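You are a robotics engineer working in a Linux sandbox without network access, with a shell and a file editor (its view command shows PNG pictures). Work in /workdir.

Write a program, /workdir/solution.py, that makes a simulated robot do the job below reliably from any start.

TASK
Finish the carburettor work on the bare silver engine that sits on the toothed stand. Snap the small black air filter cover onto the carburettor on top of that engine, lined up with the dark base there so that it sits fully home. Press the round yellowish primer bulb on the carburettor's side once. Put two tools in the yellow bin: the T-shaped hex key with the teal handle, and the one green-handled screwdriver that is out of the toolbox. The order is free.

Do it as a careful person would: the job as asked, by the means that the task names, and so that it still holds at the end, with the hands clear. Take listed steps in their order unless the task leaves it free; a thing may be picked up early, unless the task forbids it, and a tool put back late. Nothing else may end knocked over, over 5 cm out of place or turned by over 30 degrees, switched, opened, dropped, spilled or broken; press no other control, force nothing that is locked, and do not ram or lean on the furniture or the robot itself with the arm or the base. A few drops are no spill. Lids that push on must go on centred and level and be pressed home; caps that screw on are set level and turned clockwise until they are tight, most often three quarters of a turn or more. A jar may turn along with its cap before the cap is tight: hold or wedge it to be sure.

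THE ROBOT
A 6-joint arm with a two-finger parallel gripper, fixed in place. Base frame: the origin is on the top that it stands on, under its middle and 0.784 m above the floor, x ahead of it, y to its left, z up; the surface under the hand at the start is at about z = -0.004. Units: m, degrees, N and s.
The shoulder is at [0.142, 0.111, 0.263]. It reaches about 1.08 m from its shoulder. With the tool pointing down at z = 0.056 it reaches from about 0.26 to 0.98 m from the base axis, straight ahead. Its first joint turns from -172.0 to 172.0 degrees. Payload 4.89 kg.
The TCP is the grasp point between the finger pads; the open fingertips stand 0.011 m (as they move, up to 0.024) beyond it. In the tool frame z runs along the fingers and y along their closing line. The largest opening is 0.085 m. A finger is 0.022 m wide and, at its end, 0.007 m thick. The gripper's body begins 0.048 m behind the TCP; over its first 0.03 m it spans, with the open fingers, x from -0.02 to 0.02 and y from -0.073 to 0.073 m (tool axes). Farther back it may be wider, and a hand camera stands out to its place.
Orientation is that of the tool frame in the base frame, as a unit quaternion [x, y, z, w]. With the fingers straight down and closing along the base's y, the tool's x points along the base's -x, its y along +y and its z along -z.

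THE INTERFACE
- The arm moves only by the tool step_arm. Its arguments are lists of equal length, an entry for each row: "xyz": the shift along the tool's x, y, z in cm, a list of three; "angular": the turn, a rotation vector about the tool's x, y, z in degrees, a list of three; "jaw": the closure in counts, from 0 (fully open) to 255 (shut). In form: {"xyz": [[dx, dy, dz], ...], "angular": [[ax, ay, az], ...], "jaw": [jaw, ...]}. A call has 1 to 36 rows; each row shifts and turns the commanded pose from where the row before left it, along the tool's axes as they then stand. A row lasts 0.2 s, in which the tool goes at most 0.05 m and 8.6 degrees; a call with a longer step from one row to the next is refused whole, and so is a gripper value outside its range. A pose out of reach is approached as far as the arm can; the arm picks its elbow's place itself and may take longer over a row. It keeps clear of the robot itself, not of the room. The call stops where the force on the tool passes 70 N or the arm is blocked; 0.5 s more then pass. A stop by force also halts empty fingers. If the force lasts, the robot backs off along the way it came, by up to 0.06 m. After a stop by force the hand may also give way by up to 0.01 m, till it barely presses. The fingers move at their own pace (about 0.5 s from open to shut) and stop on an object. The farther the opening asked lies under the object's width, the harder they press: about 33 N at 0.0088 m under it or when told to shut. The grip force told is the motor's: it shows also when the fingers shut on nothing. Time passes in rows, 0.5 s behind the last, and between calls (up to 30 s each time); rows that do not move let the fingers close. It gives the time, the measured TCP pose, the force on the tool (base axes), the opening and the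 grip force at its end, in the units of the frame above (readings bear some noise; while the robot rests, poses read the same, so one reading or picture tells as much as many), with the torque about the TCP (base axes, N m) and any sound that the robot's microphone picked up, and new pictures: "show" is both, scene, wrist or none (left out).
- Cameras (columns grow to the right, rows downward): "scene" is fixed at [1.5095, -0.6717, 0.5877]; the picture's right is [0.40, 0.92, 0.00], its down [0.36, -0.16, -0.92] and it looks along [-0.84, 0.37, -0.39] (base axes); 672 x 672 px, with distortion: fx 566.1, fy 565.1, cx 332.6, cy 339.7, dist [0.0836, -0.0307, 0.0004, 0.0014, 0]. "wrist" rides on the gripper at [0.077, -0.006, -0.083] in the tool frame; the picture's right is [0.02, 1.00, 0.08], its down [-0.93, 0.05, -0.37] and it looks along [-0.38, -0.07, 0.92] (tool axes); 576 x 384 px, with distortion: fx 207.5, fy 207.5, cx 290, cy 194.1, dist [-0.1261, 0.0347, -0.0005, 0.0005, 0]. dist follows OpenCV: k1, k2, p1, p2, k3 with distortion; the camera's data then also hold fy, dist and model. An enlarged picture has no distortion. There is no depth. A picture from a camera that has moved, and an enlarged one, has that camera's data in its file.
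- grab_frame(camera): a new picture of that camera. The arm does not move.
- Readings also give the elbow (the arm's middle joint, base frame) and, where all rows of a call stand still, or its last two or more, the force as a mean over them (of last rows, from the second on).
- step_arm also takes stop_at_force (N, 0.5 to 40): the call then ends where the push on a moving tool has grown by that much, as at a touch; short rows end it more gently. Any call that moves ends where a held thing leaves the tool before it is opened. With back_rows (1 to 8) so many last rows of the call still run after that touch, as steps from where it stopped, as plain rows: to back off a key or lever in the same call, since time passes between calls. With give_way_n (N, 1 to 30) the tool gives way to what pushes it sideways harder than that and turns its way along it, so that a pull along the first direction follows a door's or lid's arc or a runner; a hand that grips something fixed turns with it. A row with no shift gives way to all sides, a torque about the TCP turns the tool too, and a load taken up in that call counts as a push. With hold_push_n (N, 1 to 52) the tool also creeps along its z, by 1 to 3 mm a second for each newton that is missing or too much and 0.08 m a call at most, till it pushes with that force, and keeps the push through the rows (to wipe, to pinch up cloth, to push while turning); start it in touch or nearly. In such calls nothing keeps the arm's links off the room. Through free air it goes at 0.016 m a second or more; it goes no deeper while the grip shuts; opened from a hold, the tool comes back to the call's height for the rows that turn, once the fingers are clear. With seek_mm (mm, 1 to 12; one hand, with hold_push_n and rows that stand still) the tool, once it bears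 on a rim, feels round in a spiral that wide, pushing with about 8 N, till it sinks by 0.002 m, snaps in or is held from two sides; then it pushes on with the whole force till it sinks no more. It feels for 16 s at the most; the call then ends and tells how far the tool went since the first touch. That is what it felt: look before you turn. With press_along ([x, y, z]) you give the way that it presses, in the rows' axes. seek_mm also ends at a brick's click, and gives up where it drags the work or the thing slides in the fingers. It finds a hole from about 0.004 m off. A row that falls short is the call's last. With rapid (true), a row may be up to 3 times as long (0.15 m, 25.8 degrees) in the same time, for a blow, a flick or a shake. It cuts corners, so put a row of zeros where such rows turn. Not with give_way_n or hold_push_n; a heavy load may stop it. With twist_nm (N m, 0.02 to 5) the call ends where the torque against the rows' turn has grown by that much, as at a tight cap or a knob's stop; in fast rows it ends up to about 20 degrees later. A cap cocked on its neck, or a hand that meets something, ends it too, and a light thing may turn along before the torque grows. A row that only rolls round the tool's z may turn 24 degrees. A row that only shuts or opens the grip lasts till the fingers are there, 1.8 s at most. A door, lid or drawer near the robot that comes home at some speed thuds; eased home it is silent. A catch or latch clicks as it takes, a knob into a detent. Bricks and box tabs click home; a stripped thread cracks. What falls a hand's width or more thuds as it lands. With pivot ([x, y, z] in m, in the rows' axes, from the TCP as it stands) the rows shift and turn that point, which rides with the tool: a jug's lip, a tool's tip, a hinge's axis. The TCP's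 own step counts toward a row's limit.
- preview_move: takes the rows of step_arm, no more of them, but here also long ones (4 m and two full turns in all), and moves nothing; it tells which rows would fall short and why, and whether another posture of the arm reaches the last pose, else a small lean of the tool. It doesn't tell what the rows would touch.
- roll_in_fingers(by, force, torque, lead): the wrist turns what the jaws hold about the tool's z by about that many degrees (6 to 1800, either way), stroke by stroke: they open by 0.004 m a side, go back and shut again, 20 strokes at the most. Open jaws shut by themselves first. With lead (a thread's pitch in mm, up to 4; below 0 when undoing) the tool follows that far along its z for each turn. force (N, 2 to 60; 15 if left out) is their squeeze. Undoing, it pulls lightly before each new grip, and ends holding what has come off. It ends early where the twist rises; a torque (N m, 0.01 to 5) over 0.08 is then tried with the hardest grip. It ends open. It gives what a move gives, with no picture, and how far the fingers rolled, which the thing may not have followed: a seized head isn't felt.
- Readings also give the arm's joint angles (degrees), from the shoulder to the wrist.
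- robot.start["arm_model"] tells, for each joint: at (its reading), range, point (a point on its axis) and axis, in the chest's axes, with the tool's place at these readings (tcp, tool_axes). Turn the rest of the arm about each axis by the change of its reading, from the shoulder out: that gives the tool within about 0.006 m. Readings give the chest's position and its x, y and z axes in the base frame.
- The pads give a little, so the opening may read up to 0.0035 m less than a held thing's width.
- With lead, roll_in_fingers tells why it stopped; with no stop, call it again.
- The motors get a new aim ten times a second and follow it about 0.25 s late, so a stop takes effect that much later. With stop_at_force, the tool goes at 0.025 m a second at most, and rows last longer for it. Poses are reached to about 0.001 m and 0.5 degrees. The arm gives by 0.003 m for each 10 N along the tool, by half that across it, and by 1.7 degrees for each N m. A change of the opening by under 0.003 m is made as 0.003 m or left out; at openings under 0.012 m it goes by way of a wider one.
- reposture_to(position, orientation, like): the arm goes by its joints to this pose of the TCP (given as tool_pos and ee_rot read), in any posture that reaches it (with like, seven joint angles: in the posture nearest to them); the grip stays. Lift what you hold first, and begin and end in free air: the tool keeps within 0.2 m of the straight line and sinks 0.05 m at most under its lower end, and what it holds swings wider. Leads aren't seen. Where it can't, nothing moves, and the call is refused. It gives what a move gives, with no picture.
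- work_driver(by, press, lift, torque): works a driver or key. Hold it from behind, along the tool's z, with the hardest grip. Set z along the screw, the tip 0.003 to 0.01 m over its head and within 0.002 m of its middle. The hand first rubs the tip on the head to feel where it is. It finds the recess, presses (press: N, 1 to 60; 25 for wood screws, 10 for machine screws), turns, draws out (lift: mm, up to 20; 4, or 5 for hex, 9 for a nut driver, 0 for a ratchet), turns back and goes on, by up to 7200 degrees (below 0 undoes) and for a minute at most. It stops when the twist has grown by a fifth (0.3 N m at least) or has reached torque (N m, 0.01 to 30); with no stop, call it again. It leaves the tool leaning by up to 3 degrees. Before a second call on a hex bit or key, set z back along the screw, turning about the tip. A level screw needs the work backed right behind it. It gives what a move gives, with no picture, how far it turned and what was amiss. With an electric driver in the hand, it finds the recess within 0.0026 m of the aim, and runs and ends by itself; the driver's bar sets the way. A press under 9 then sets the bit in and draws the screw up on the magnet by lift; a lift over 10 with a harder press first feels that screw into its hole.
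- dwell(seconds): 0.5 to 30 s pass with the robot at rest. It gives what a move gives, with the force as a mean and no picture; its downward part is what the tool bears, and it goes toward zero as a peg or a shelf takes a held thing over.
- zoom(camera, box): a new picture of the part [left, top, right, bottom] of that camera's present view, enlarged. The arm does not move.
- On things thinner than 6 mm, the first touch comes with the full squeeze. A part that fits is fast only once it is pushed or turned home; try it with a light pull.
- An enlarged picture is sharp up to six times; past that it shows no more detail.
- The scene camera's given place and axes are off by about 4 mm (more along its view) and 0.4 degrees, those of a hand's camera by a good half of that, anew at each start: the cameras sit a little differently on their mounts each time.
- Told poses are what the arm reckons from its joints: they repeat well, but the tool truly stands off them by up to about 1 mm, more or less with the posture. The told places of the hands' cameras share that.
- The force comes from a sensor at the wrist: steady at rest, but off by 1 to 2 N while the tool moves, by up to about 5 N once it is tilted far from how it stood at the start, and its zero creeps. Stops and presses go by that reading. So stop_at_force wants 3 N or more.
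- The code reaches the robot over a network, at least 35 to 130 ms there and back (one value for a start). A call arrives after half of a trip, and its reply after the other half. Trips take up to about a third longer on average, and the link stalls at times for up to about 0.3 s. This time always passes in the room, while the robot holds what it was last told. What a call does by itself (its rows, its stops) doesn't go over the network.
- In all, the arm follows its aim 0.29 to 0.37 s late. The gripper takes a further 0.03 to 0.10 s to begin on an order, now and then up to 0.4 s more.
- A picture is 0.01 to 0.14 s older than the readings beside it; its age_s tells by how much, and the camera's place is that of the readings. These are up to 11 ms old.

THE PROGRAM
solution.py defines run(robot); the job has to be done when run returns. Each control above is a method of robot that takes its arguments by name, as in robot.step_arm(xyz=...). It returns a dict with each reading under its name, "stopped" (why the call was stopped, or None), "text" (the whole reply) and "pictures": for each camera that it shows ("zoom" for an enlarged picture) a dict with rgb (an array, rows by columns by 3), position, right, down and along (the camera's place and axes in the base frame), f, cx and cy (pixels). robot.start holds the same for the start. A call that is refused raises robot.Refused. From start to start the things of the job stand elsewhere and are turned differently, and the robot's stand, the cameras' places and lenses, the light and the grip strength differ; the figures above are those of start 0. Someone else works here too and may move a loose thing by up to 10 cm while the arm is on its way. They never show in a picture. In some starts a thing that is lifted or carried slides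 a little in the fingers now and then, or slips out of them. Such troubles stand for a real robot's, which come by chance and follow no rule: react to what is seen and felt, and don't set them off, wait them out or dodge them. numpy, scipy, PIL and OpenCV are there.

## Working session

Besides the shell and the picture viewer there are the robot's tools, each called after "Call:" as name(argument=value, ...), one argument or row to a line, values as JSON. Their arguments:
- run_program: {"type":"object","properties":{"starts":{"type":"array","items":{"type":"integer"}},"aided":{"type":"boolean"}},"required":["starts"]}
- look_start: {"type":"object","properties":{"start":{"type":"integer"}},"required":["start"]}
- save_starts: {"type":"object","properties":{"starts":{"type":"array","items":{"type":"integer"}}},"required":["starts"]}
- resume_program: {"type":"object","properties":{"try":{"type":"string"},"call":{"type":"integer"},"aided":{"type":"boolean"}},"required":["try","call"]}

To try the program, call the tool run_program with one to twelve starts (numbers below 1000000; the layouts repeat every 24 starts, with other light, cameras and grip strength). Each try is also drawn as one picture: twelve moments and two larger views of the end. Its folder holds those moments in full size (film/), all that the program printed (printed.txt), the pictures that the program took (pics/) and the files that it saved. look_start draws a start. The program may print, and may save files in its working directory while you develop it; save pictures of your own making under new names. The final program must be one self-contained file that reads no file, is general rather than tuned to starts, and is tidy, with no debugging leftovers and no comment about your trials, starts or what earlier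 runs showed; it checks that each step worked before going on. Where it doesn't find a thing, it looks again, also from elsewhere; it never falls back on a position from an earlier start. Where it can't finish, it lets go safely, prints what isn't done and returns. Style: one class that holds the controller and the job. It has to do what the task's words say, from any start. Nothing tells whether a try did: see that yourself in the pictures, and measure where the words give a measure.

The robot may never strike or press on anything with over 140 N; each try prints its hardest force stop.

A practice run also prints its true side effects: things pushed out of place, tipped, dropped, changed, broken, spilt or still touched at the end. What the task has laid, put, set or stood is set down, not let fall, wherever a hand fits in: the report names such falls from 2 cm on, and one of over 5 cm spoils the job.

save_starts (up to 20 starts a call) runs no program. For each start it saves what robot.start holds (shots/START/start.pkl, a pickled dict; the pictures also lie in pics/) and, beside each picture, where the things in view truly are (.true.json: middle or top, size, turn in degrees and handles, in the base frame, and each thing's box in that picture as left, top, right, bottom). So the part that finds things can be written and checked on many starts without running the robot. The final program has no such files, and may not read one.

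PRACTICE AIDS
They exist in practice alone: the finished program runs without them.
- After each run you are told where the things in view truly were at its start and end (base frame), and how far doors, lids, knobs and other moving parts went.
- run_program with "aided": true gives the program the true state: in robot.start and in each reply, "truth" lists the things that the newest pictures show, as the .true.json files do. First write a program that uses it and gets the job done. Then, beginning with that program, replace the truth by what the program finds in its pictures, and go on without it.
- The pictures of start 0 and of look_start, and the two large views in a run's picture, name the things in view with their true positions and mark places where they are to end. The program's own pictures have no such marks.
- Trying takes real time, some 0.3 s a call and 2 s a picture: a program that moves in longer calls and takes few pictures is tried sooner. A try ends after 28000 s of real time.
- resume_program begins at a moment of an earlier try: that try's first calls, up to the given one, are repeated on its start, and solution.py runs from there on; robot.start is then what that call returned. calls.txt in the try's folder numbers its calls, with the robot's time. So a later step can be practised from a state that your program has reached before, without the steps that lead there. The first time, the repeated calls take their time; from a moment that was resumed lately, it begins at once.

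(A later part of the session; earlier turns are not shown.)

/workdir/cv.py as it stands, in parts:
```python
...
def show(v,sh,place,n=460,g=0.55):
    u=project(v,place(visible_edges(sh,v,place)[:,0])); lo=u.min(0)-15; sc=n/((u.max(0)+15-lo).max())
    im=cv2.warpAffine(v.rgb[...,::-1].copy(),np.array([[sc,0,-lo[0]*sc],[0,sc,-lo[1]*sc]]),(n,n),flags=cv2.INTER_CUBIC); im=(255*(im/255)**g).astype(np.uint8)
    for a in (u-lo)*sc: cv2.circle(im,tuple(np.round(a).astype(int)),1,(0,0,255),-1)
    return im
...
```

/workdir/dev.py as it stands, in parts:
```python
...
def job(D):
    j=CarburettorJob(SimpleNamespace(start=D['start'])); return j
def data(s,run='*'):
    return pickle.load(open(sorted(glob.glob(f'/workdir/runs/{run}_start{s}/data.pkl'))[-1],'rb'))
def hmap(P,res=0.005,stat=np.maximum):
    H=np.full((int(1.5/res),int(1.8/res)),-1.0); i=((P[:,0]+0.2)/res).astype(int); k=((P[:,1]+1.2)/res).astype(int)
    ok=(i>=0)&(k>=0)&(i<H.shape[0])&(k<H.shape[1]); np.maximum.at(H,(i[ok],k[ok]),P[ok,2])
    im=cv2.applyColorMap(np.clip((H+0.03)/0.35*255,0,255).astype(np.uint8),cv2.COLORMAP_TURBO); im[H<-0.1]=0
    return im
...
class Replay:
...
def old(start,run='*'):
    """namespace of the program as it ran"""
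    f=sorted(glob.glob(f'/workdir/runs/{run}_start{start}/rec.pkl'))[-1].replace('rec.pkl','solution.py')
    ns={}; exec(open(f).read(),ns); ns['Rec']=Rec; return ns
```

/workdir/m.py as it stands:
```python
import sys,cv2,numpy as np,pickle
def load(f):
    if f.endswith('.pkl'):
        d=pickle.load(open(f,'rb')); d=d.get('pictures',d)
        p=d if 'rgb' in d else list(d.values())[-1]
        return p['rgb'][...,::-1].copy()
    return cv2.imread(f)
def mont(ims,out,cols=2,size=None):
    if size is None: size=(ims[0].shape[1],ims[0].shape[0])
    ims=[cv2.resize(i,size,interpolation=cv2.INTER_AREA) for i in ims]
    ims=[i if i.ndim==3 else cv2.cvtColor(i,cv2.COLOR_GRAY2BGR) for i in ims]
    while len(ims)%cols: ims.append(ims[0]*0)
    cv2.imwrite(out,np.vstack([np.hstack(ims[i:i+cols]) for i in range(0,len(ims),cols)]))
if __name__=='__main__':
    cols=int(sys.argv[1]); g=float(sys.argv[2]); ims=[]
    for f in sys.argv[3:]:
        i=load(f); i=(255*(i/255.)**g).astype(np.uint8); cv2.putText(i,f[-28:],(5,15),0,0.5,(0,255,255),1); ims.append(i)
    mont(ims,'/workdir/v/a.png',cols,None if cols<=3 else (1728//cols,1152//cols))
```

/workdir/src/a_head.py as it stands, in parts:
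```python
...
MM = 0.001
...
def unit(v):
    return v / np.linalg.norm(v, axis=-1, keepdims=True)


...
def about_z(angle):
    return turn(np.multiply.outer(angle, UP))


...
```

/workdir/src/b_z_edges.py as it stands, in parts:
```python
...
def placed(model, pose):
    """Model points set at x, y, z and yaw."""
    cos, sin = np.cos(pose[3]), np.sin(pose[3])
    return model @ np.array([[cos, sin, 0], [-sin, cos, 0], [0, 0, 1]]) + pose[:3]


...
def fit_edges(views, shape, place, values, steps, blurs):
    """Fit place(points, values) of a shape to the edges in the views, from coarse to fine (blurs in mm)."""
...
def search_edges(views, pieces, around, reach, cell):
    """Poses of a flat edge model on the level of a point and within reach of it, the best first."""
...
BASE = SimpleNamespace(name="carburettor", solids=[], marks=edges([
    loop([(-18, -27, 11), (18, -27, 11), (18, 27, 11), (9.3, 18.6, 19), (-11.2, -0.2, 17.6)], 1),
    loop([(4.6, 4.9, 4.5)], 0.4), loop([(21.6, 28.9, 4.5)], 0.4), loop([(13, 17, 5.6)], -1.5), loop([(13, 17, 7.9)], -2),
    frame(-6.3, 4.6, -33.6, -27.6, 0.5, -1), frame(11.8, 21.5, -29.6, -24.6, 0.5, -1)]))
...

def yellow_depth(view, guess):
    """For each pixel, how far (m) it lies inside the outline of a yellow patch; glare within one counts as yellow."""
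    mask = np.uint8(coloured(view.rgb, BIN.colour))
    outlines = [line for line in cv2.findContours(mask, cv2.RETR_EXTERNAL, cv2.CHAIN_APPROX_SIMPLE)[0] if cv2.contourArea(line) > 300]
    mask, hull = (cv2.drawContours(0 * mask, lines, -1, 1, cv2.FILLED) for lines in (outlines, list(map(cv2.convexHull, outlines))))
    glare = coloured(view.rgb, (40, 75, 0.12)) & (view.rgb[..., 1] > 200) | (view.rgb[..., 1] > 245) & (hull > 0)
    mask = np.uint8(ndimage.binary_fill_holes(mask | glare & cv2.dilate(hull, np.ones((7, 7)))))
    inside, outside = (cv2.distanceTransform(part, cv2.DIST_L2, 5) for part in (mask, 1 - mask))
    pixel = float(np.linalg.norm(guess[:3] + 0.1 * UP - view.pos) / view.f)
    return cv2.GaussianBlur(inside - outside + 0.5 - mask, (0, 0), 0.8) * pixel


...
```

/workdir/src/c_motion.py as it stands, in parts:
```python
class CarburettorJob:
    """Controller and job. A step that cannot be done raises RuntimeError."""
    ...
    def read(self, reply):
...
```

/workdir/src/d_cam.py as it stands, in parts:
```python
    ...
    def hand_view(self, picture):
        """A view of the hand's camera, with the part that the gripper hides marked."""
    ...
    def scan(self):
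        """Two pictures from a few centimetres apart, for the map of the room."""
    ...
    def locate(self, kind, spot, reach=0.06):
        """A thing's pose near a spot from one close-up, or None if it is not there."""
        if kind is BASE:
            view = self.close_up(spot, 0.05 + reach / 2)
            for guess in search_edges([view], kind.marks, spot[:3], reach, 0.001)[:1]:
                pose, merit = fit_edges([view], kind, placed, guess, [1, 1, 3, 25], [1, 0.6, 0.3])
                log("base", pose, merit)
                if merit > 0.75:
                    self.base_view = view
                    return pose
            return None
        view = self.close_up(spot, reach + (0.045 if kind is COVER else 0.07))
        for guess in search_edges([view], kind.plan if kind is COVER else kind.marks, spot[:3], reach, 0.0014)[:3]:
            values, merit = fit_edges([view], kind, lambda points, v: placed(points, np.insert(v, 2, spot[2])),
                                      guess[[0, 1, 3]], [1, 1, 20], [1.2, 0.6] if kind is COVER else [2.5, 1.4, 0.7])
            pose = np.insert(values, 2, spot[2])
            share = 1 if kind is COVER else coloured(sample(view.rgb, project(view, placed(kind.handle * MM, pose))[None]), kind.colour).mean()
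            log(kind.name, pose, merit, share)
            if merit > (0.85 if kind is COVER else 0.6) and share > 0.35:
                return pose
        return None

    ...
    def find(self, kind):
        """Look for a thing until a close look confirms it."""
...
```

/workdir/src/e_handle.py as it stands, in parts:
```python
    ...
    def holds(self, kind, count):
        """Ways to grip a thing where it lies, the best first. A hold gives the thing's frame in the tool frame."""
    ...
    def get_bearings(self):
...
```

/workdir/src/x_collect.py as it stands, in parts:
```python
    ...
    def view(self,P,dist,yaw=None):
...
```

View /workdir/runs/015_start16/film.png

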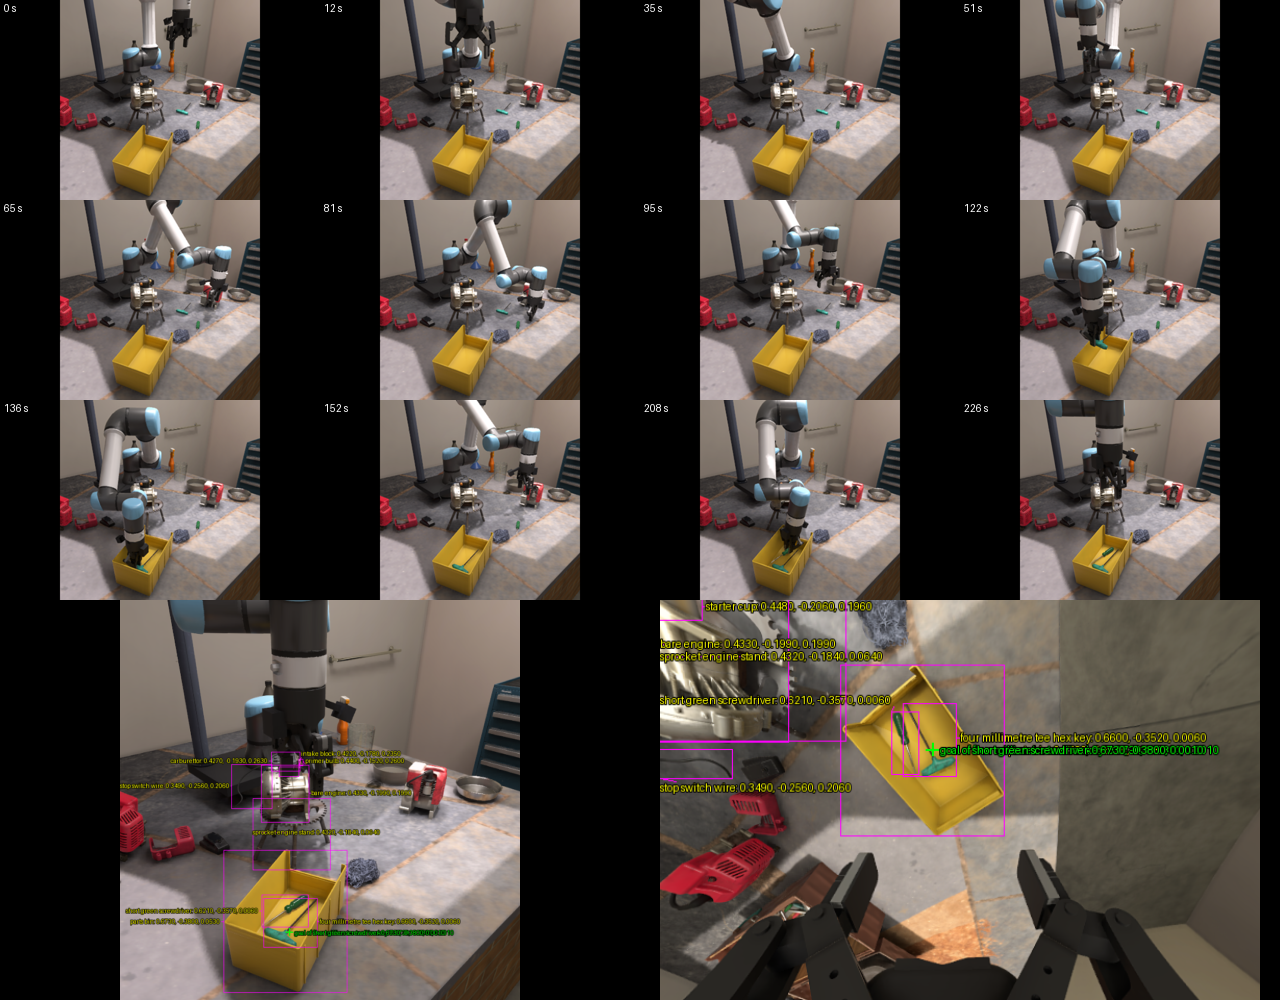

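```bash
cd /workdir && ls -la runs/015_start16/ && cat > t.py <<'EOF'
from dev import *
from cv import show
R=Replay(16); j=CarburettorJob(R)
V=[]
loc=j.locate
def locate(kind,spot,reach=0.06):
    p=loc(kind,spot,reach); V.append((j.base_view,spot,p)); return p
j.locate=locate
t=time.time()
j.get_bearings(); print(time.time()-t)
pickle.dump(V,open('v/b.pkl','wb'))
for v,s,p in V: print(s,p)
mont([show(v,BASE,lambda a:placed(a,p)) for v,s,p in V],'v/a.png',4)
EOF
python t.py
```

```text
total 29644
drwxr-xr-x  4 agent agent     4096 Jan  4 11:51 .
drwxr-xr-x 26 agent agent     4096 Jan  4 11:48 ..
-rw-r--r--  1 agent agent     2409 Jan  1  1970 calls.txt
drwxr-xr-x  2 agent agent     4096 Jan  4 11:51 film
-rw-r--r--  1 agent agent  1250857 Jan  1  1970 film.png
drwxr-xr-x  2 agent agent     4096 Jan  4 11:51 pics
-rw-r--r--  1 agent agent     1572 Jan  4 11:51 printed.txt
-rw-r--r--  1 agent agent 29013893 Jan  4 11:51 rec.pkl
-rw-r--r--  1 agent agent    60109 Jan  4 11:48 solution.py
[37] base [ 0.4297 -0.1991  0.275   0.9367] 0.9911
[39] base [ 0.4292 -0.2012  0.2767  0.9566] 1.0307
[41] base [ 0.4298 -0.1976  0.2814  0.9515] 1.3251
[43] base [ 0.4268 -0.1972  0.2814  0.9492] 1.3689
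[43] mount [-2.1293 -1.1067 -1.7596 -5.2638  3.1971 -2.5765] res 4.9446
[58] table -0.0052 -0.0058 True
3.2372140884399414
[ 0.4277 -0.196   0.2764] [ 0.4297 -0.1991  0.275   0.9367]
[ 0.4297 -0.1991  0.275   0.9367] [ 0.4292 -0.2012  0.2767  0.9566]
[ 0.4297 -0.1991  0.275   0.9367] [ 0.4298 -0.1976  0.2814  0.9515]
[ 0.4297 -0.1991  0.275   0.9367] [ 0.4268 -0.1972  0.2814  0.9492]
```

View /workdir/v/a.png

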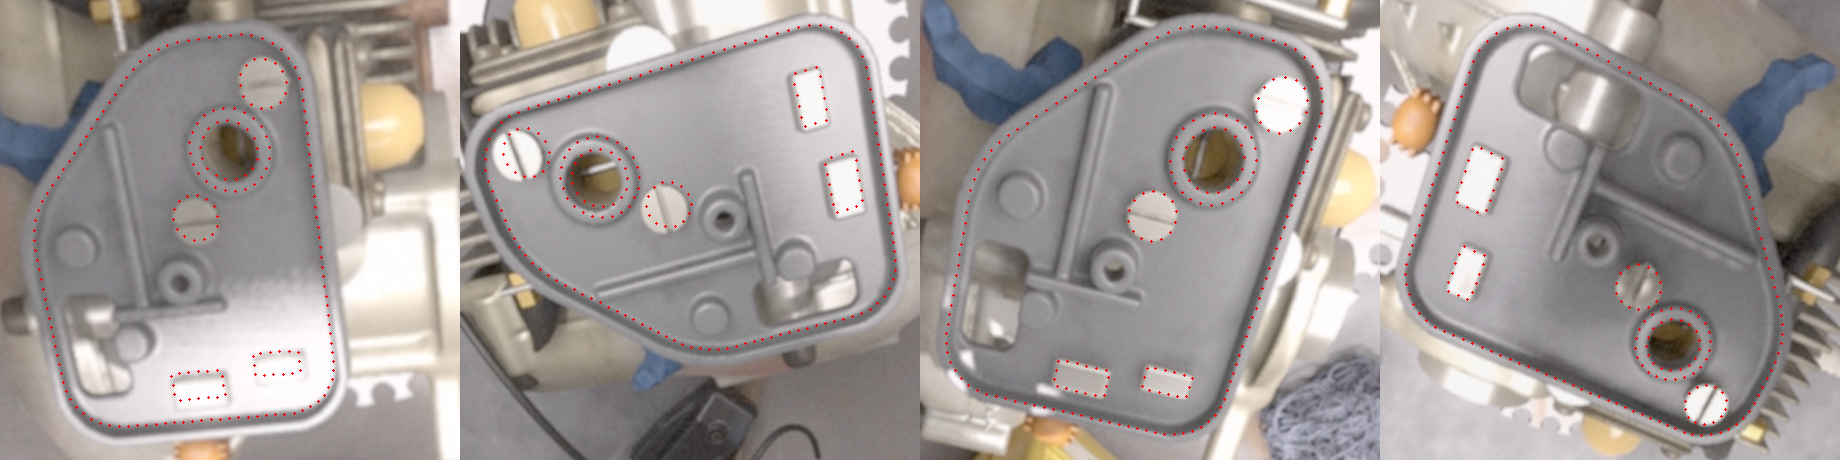

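```bash
cd /workdir && cat > t.py <<'EOF'
from dev import *
V=pickle.load(open('v/b.pkl','rb'))
MT=pickle.load(open('mounts.pkl','rb'))
L=[(v,s[:3]) for v,s,p in V]
for s in MT:
    D=data(s); j=job(D)
    for p in D['plate'][:2]:
        c=p['truth']['carburettor']; L.append((j.hand_view(p),np.r_[c['centre'][:2],c['centre'][2]+0.018]))
rng=np.random.default_rng(0)
for v,s in L:
    s=s+rng.uniform(-1,1,3)*[0.005,0.005,0.012]
    t=time.time()
    g=search_edges([v],BASE.marks,s,0.02,0.001)[0]; t1=time.time()-t
    ray=np.r_[unit(v.pos-g[:3]),0]
    F=[fit_edges([v],BASE,placed,g+d*MM*ray,[1,1,3,25],[1,0.6,0.3]) for d in (-15,-10,-5,0,5,10,15)]
    b=max(F,key=lambda f:f[1])
    print(round((s[2]-b[0][2])*1000,1),[ (round((f[0][2]-b[0][2])*1000,1).item(),round(float(f[1]),2)) for f in F],round(t1,2),round(time.time()-t,2))
EOF
python t.py
```

```text
-15.7 [(-5.7, 0.99), (-6.1, 0.99), (-5.7, 0.99), (-6.0, 0.99), (-5.9, 0.99), (-5.8, 0.99), (0.0, 1.21)] 0.18 0.74
3.6 [(-8.4, 0.96), (-3.1, 1.04), (0.0, 1.46), (-0.1, 1.46), (-0.0, 1.46), (9.5, 0.59), (16.1, 0.46)] 0.17 0.78
-5.3 [(-16.2, 0.64), (-0.0, 1.32), (0.0, 1.33), (0.0, 1.33), (0.0, 1.32), (0.0, 1.33), (-0.0, 1.32)] 0.17 0.78
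-18.3 [(-24.4, 0.56), (-23.2, 0.55), (-16.4, 0.59), (-16.4, 0.59), (-16.5, 0.59), (-10.3, 0.59), (0.0, 1.37)] 0.17 0.77
9.7 [(0.0, 1.13), (-0.0, 1.13), (6.0, 0.98), (6.1, 0.98), (6.0, 0.98), (6.1, 0.98), (6.0, 0.98)] 0.18 0.72
5.4 [(-8.6, 0.99), (-4.4, 1.0), (-0.0, 1.44), (0.0, 1.44), (-0.0, 1.44), (12.5, 0.6), (17.7, 0.43)] 0.18 0.79
-13.9 [(-13.3, 0.85), (-13.1, 0.85), (-13.3, 0.85), (-13.4, 0.85), (-6.1, 0.94), (0.0, 1.23), (5.4, 1.03)] 0.18 0.71
1.1 [(-8.7, 1.0), (-8.7, 1.0), (-0.0, 1.5), (-0.0, 1.5), (0.0, 1.5), (0.0, 1.5), (10.7, 0.66)] 0.17 0.81
10.2 [(0.0, 1.21), (0.0, 1.21), (5.2, 0.99), (5.3, 0.99), (5.3, 0.99), (5.3, 0.99), (26.3, 0.49)] 0.17 0.71
1.7 [(-8.5, 1.04), (-4.8, 1.01), (0.0, 1.43), (-0.0, 1.43), (0.0, 1.43), (0.0, 1.43), (18.3, 0.42)] 0.18 0.8
-10.8 [(-19.0, 0.72), (-8.4, 0.96), (-8.3, 0.96), (-8.3, 0.96), (0.0, 1.32), (0.0, 1.32), (-0.0, 1.32)] 0.17 0.69
-6.8 [(-15.6, 0.7), (-15.5, 0.7), (0.0, 1.39), (0.0, 1.39), (0.0, 1.39), (0.1, 1.39), (3.2, 1.09)] 0.17 0.77
6.4 [(-9.6, 1.01), (0.3, 0.91), (0.0, 1.36), (0.0, 1.36), (0.0, 1.36), (0.0, 1.36), (0.1, 1.36)] 0.17 0.71
-8.5 [(-13.2, 0.79), (-8.5, 0.9), (-8.6, 0.89), (0.0, 1.48), (0.0, 1.48), (-0.0, 1.48), (3.1, 1.17)] 0.17 0.78
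-4.3 [(-9.4, 1.0), (-4.9, 1.04), (-5.0, 1.04), (-5.1, 1.04), (-0.1, 1.33), (0.0, 1.33), (-0.1, 1.33)] 0.17 0.71
1.2 [(0.1, 1.42), (0.0, 1.42), (3.2, 1.14), (3.2, 1.14), (3.2, 1.14), (3.2, 1.14), (3.2, 1.14)] 0.17 0.81
7.7 [(-0.0, 1.24), (0.0, 1.24), (5.2, 1.05), (5.1, 1.05), (5.2, 1.05), (0.0, 1.24), (5.2, 1.05)] 0.17 0.72
-9.7 [(-16.2, 0.68), (-12.4, 0.73), (-12.4, 0.73), (0.0, 1.34), (0.0, 1.34), (0.0, 1.34), (3.3, 1.06)] 0.17 0.78
-6.9 [(-10.6, 0.63), (-0.1, 1.24), (-0.0, 1.24), (-0.0, 1.24), (0.0, 1.24), (4.2, 1.13), (4.2, 1.13)] 0.17 0.73
-20.2 [(-18.1, 0.7), (-15.7, 0.78), (-11.3, 0.93), (-11.3, 0.93), (-15.4, 0.73), (-3.2, 0.99), (0.0, 1.15)] 0.17 0.79
-10.2 [(-13.4, 0.8), (-13.2, 0.8), (-13.4, 0.8), (-13.4, 0.8), (-1.7, 0.81), (0.0, 1.12), (6.2, 0.96)] 0.17 0.68
3.7 [(-8.2, 1.0), (-7.3, 0.97), (0.0, 1.44), (0.0, 1.44), (0.0, 1.44), (0.0, 1.44), (10.1, 0.61)] 0.18 0.77
-7.5 [(-19.4, 0.68), (-11.8, 0.89), (-6.0, 0.93), (-0.0, 1.19), (0.0, 1.19), (4.6, 1.09), (4.6, 1.09)] 0.18 0.7
6.2 [(0.0, 1.46), (-0.5, 0.94), (3.2, 1.16), (3.2, 1.16), (3.2, 1.16), (10.4, 0.72), (10.4, 0.72)] 0.18 0.81
2.2 [(5.7, 1.04), (0.0, 1.13), (-0.1, 1.13), (5.7, 1.04), (5.6, 1.05), (5.7, 1.05), (5.7, 1.05)] 0.17 0.72
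9.3 [(-6.4, 0.85), (0.0, 1.08), (0.1, 1.07), (12.4, 0.67), (7.7, 0.69), (22.0, 0.48), (7.7, 0.69)] 0.17 0.82
5.4 [(-8.7, 0.93), (0.0, 1.28), (5.6, 1.06), (5.4, 1.06), (5.5, 1.06), (5.5, 1.06), (5.5, 1.06)] 0.17 0.71
5.7 [(-8.7, 1.01), (-4.7, 1.0), (-0.0, 1.47), (-0.0, 1.47), (0.0, 1.47), (0.0, 1.47), (12.0, 0.59)] 0.17 0.81
2.5 [(-11.8, 0.89), (-7.3, 0.92), (0.0, 1.27), (5.1, 1.0), (5.1, 1.0), (5.0, 1.0), (5.2, 1.0)] 0.17 0.69
3.0 [(-8.8, 1.03), (-4.5, 1.01), (-0.0, 1.48), (0.0, 1.48), (0.0, 1.48), (3.9, 0.85), (16.1, 0.42)] 0.17 0.8
-7.6 [(-10.4, 0.97), (-10.4, 0.97), (-4.4, 1.11), (-4.4, 1.11), (0.0, 1.41), (0.1, 1.41), (0.0, 1.41)] 0.17 0.7
14.9 [(0.0, 1.4), (0.0, 1.4), (9.8, 0.66), (12.8, 0.65), (12.8, 0.65), (17.0, 0.52), (22.5, 0.33)] 0.17 0.8
```

```bash
cd /workdir && python - <<'EOF'
import re
p='src/b_z_edges.py'; s=open(p).read()
s=s.replace('''def yellow_depth(view, guess):''','''def fit_base(view, pose):
    """The pose of the cover's base, and its merit. The rim has edges side by side, so several distances are tried."""
    merit = 0.0
    for offsets in (range(-20, 21, 5), range(-6, 7, 3)):
        ray = np.r_[unit(view.pos - pose[:3]), 0]
        pose, merit = max((fit_edges([view], BASE, placed, pose + offset * MM * ray, [1, 1, 3, 25], [1, 0.6, 0.3])
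                           for offset in offsets), key=lambda fit: fit[1])
    return pose, merit


def yellow_depth(view, guess):''')
open(p,'w').write(s)
p='src/d_cam.py'; s=open(p).read()
s=s.replace('''fit_edges([view], kind, placed, guess, [1, 1, 3, 25], [1, 0.6, 0.3])''','fit_base(view, guess)').replace("if merit > 0.75:","if merit > 0.85:")
open(p,'w').write(s)
EOF
cat > t.py <<'EOF'
from dev import *
ns=old(16)
R=Replay(16,stop=69); j=ns['CarburettorJob'](R)
j.get_bearings(); j.find(ns['BIN']); K=ns['KEY']; pose=j.find(K)
t=time.time(); H=j.holds(K,6); print(time.time()-t)
for h in H: print(h.pos,h.cost,h.rot[2])
P=(j.tree.data-pose[:3])@about_z(pose[3])
near=(abs(P[:,0])<0.12)&(abs(P[:,1])<0.09)&(P[:,2]<0.2)
print((P[near]*1000).round())
im=hmap(j.tree.data,0.003); cv2.imwrite('v/a.png',im)
EOF
python t.py | head -70
```

```text
[37] base [ 0.4297 -0.1991  0.275   0.9367] 0.9911
[39] base [ 0.4292 -0.2012  0.2767  0.9566] 1.0307
[41] base [ 0.4298 -0.1976  0.2814  0.9515] 1.3251
[43] base [ 0.4268 -0.1972  0.2814  0.9492] 1.3689
[43] mount [-2.1293 -1.1067 -1.7596 -5.2638  3.1971 -2.5765] res 4.9446
[58] table -0.0052 -0.0058 True
[64] bin [ 0.6739 -0.3808 -0.0058 -2.7181] [0.1576 0.2568 0.1162] 0.7787
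[69] hex key [ 0.466   0.132  -0.0058  1.8605] 0.9424 1.0
0.10074710845947266
[-0.022   0.066   0.0256] 0.7016520824309266 [ 0. -0. -1.]
[ 0.022  -0.066   0.0256] 0.7016520824309266 [-0.  0. -1.]
[-0.02   -0.      0.0255] 0.7154882072171903 [ 0. -0. -1.]
[ 0.02   -0.      0.0255] 0.7154882072171906 [ 0.  0. -1.]
[ 0.0208 -0.066   0.0289] 0.816257359274182 [-0.     -0.1045 -0.9945]
[-0.0208  0.066   0.0289] 0.816257359274182 [ 0.     -0.1045 -0.9945]
[[-111.   82.   21.]
 [   1.   45.   26.]
 [ -14.   35.   27.]
 [ -25.   30.   18.]
 [ -24.   27.   23.]
 [ -15.   29.   30.]
 [-111.   49.   26.]
 [ -26.   25.   23.]
 [ -21.   21.   33.]
 [-116.   39.   18.]
 [  64.  -15.   28.]
 [  71.  -16.   27.]
 [  41.  -12.   27.]
 [  63.  -16.   31.]
 [  62.  -17.   35.]
 [ -48.   -4.   32.]
 [ -93.    1.   17.]
 [ 110.  -64.   76.]
 [ 116.  -64.   17.]
 [ 116.  -66.   60.]
 [ 116.  -65.   67.]
 [ 114.  -64.   75.]
 [ 117.  -64.   80.]
 [ 119.  -67.   84.]
 [ 115.  -65.   98.]
 [ 119.  -66.  150.]
 [ -39.  -27.   22.]
 [  76.  -61.   16.]
 [  74.  -60.   79.]
 [  83.  -63.   23.]
 [  82.  -63.   81.]
 [  89.  -64.   43.]
 [  89.  -63.   75.]
 [  88.  -65.   81.]
 [  97.  -65.   27.]
 [  95.  -66.   36.]
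 [  98.  -67.   66.]
 [  95.  -66.   98.]
 [  96.  -68.  150.]
 [ 105.  -66.   29.]
 [ 103.  -68.   35.]
 [  99.  -67.   59.]
 [  98.  -67.   72.]
 [ 102.  -67.   81.]
 [ 105.  -68.   91.]
 [ 102.  -67.  102.]
 [  99.  -69.  155.]
 [ 110.  -71.   25.]
 [ 107.  -66.   61.]
 [ 107.  -67.   73.]
 [ 108.  -68.   79.]
 [ 106.  -68.   99.]
 [ 107.  -70.  140.]
 [ 107.  -69.  147.]
 [ 105.  -69.  155.]
```

View /workdir/v/a.png

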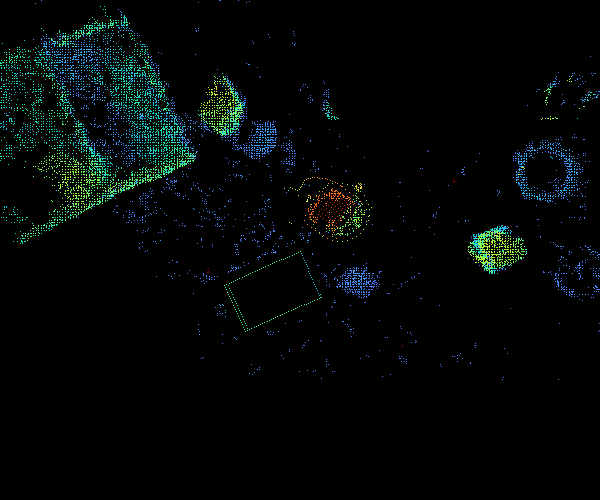

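```bash
cd /workdir && cat > t.py <<'EOF'
from dev import *
ns=old(16)
R=Replay(16,stop=69); j=ns['CarburettorJob'](R)
j.get_bearings(); j.find(ns['BIN']); K=ns['KEY']; pose=j.find(K)
for s in j.scans:
    h=s.points[:,2]-j.table; k=(abs(h)<0.04)&(s.noise<0.04); print(s.pos.round(2),len(h),np.percentile(h[k],[2,16,50,84,98]).round(4))
def raised(points, scans, table,k=16,hh=0.008,sh=0.6):
    everything = np.vstack([scan.points for scan in scans]); weight = np.hstack([scan.noise for scan in scans]) ** -2
    near = cKDTree(everything[:, :2]).query(points[:, :2], k=k)[1]
    return np.average(everything[near, 2] > table + hh, weights=weight[near], axis=1) > sh
P=j.room
ims=[]
for a in [(1,-1,0),(16,0.008,0.6),(16,0.01,0.7),(24,0.008,0.7)]:
    t=time.time(); keep=(P[:,2]>j.table+0.05)|raised(P,j.scans,j.table,*a); print(time.time()-t,keep.mean())
    ims.append(cv2.dilate(hmap(P[keep],0.002)[150:600,150:850],np.ones((2,2))))
mont(ims,'v/a.png',2)
EOF
python t.py | tail -22
```

```text
[37] base [ 0.4297 -0.1991  0.275   0.9367] 0.9911
[39] base [ 0.4292 -0.2012  0.2767  0.9566] 1.0307
[41] base [ 0.4298 -0.1976  0.2814  0.9515] 1.3251
[43] base [ 0.4268 -0.1972  0.2814  0.9492] 1.3689
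[43] mount [-2.1293 -1.1067 -1.7596 -5.2638  3.1971 -2.5765] res 4.9446
[58] table -0.0052 -0.0058 True
[64] bin [ 0.6739 -0.3808 -0.0058 -2.7181] [0.1576 0.2568 0.1162] 0.7787
[69] hex key [ 0.466   0.132  -0.0058  1.8605] 0.9424 1.0
[0.43 0.01 0.57] 14932 [-0.0218 -0.0063  0.0035  0.0174  0.0338]
[0.71 0.01 0.55] 10142 [-0.0289 -0.0144 -0.0045  0.009   0.0277]
[ 0.62 -0.32  0.55] 13475 [-0.0237 -0.0072  0.0028  0.0158  0.0319]
[ 0.38 -0.18  0.57] 16490 [-0.0302 -0.0158 -0.0054  0.0098  0.0326]
[0.37 0.19 0.57] 14926 [-0.0279 -0.0131 -0.0032  0.0092  0.0279]
[0.62 0.33 0.55] 10571 [-0.0368 -0.0219 -0.011   0.001   0.0191]
[ 0.39 -0.56  0.55] 14778 [-0.0309 -0.0127  0.0022  0.0172  0.034 ]
[ 0.25 -0.31  0.56] 16775 [-0.0297 -0.0136 -0.0006  0.0111  0.0329]
[ 0.39 -0.17  0.51] 15597 [-0.0231 -0.0073  0.0023  0.0155  0.0339]
[0.57 0.12 0.21] 3526 [-0.0093 -0.0035  0.001   0.0062  0.019 ]
[ 0.6  -0.32  0.46] 12961 [-0.0294 -0.0133 -0.0009  0.0094  0.0274]
[0.43 0.09 0.29] 6729 [-0.0166 -0.0057  0.0005  0.0068  0.018 ]Traceback (most recent call last):
  File "/workdir/t.py", line 14, in <module>
    t=time.time(); keep=(P[:,2]>j.table+0.05)|raised(P,j.scans,j.table,*a); print(time.time()-t,keep.mean())
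                                              ~~~~~~^^^^^^^^^^^^^^^^^^^^^^
  File "/workdir/t.py", line 10, in raised
    return np.average(everything[near, 2] > table + hh, weights=weight[near], axis=1) > sh
           ~~~~~~~~~~^^^^^^^^^^^^^^^^^^^^^^^^^^^^^^^^^^^^^^^^^^^^^^^^^^^^^^^^^^^^^^^^
    axis = _nx.normalize_axis_tuple(axis, a.ndim, argname="axis")
    axis = tuple(normalize_axis_index(ax, ndim, argname) for ax in axis)
    axis = tuple(normalize_axis_index(ax, ndim, argname) for ax in axis)
                 ~~~~~~~~~~~~~~~~~~~~^^^^^^^^^^^^^^^^^^^
numpy.exceptions.AxisError: axis: axis 1 is out of bounds for array of dimension 1
```

View /workdir/v/a.png

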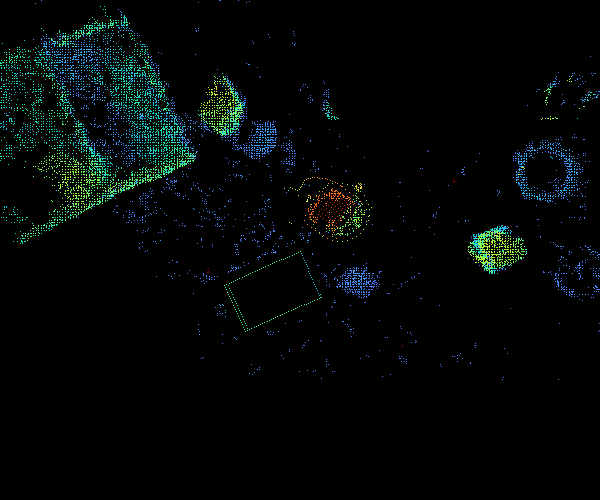

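```bash
cd /workdir && sed -i 's/(1,-1,0)/(2,-1,0)/; s/(16,0.01,0.7),(24,0.008,0.7)/(16,0.01,0.7),(24,0.01,0.75)/' t.py && python t.py | tail -4
```

```text
0.04613685607910156 1.0
0.07121062278747559 0.945894554883319
0.06983113288879395 0.9067127628925382
0.08332586288452148 0.8867761452031115
```

View /workdir/v/a.png

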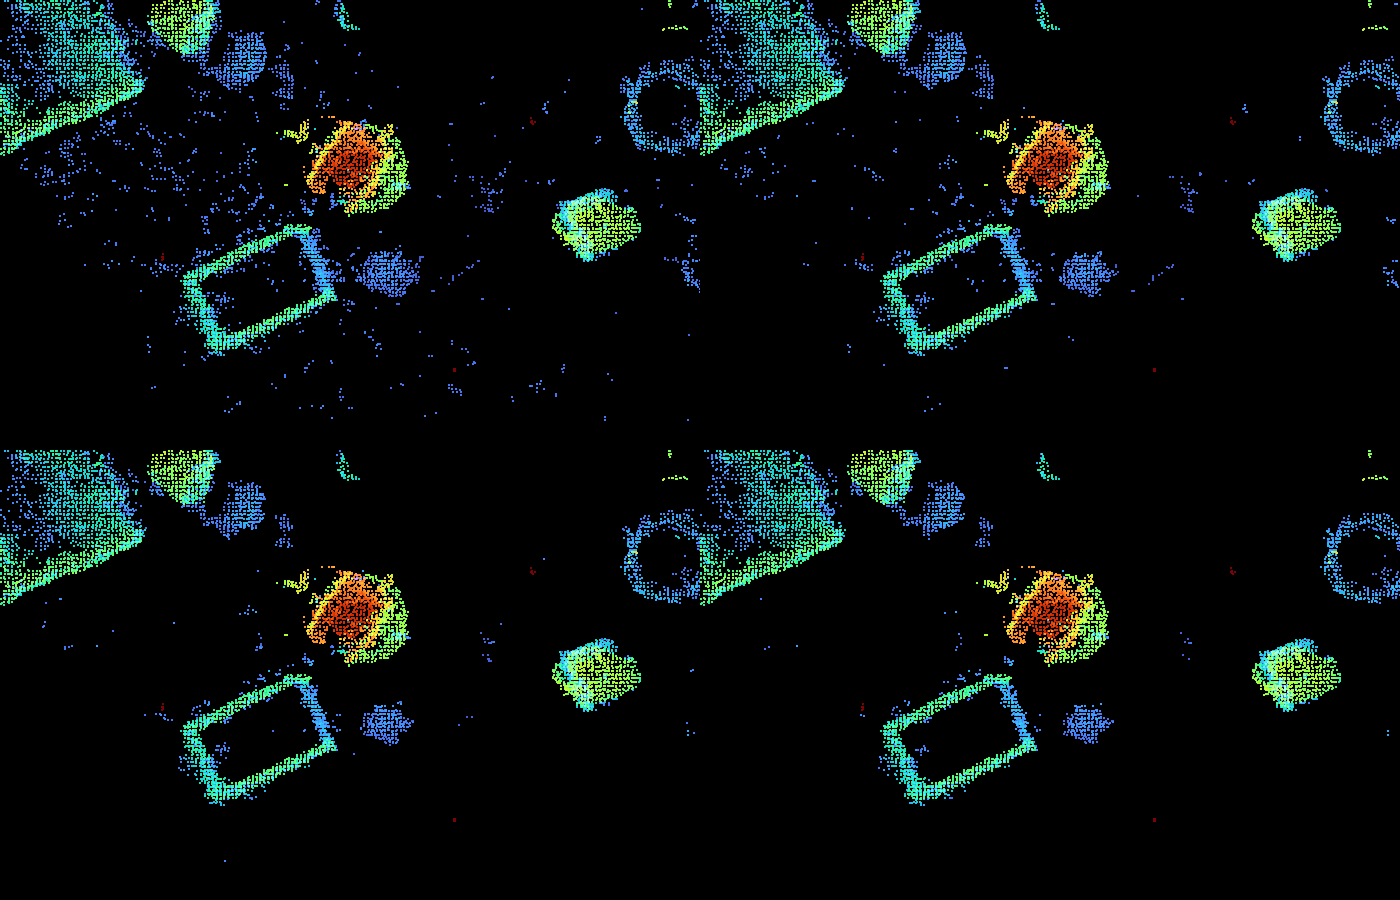

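```bash
cd /workdir && cat >> t.py <<'EOF'
keep=(P[:,2]>j.table+0.05)|raised(P,j.scans,j.table,16,0.01,0.7); P=P[keep]
n=cKDTree(P).query_ball_point(P,0.04,return_length=True)
k=(P[:,2]>0.3)&(P[:,0]>0.2)
print(np.c_[P[k],n[k]].round(3)); print(np.percentile(n,[1,2,5,10,50]))
EOF
python t.py | tail -40
```

```text
[37] base [ 0.4297 -0.1991  0.275   0.9367] 0.9911
[39] base [ 0.4292 -0.2012  0.2767  0.9566] 1.0307
[41] base [ 0.4298 -0.1976  0.2814  0.9515] 1.3251
[43] base [ 0.4268 -0.1972  0.2814  0.9492] 1.3689
[43] mount [-2.1293 -1.1067 -1.7596 -5.2638  3.1971 -2.5765] res 4.9446
[58] table -0.0052 -0.0058 True
[64] bin [ 0.6739 -0.3808 -0.0058 -2.7181] [0.1576 0.2568 0.1162] 0.7787
[69] hex key [ 0.466   0.132  -0.0058  1.8605] 0.9424 1.0
[0.43 0.01 0.57] 14932 [-0.0218 -0.0063  0.0035  0.0174  0.0338]
[0.71 0.01 0.55] 10142 [-0.0289 -0.0144 -0.0045  0.009   0.0277]
[ 0.62 -0.32  0.55] 13475 [-0.0237 -0.0072  0.0028  0.0158  0.0319]
[ 0.38 -0.18  0.57] 16490 [-0.0302 -0.0158 -0.0054  0.0098  0.0326]
[0.37 0.19 0.57] 14926 [-0.0279 -0.0131 -0.0032  0.0092  0.0279]
[0.62 0.33 0.55] 10571 [-0.0368 -0.0219 -0.011   0.001   0.0191]
[ 0.39 -0.56  0.55] 14778 [-0.0309 -0.0127  0.0022  0.0172  0.034 ]
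[ 0.25 -0.31  0.56] 16775 [-0.0297 -0.0136 -0.0006  0.0111  0.0329]
[ 0.39 -0.17  0.51] 15597 [-0.0231 -0.0073  0.0023  0.0155  0.0339]
[0.57 0.12 0.21] 3526 [-0.0093 -0.0035  0.001   0.0062  0.019 ]
[ 0.6  -0.32  0.46] 12961 [-0.0294 -0.0133 -0.0009  0.0094  0.0274]
[0.43 0.09 0.29] 6729 [-0.0166 -0.0057  0.0005  0.0068  0.018 ]
0.04468822479248047 1.0
0.07081174850463867 0.945894554883319
0.0711984634399414 0.9067127628925382
0.08426165580749512 0.8867761452031115
[[ 0.335  0.161  0.413  6.   ]
 [ 0.341  0.163  0.415  6.   ]
 [ 0.343  0.161  0.405  6.   ]
 [ 0.346  0.163  0.409  6.   ]
 [ 0.348  0.165  0.418  6.   ]
 [ 0.343  0.17   0.412  6.   ]
 [ 0.607 -0.575  0.481  5.   ]
 [ 0.613 -0.575  0.481  5.   ]
 [ 0.613 -0.577  0.483  5.   ]
 [ 0.618 -0.574  0.482  5.   ]
 [ 0.618 -0.577  0.485  5.   ]
 [ 0.837  0.006  0.493  4.   ]
 [ 0.837  0.008  0.492  4.   ]
 [ 0.841  0.006  0.494  4.   ]
 [ 0.84   0.008  0.494  4.   ]]
[  8.  14.  26.  42. 113.]
```

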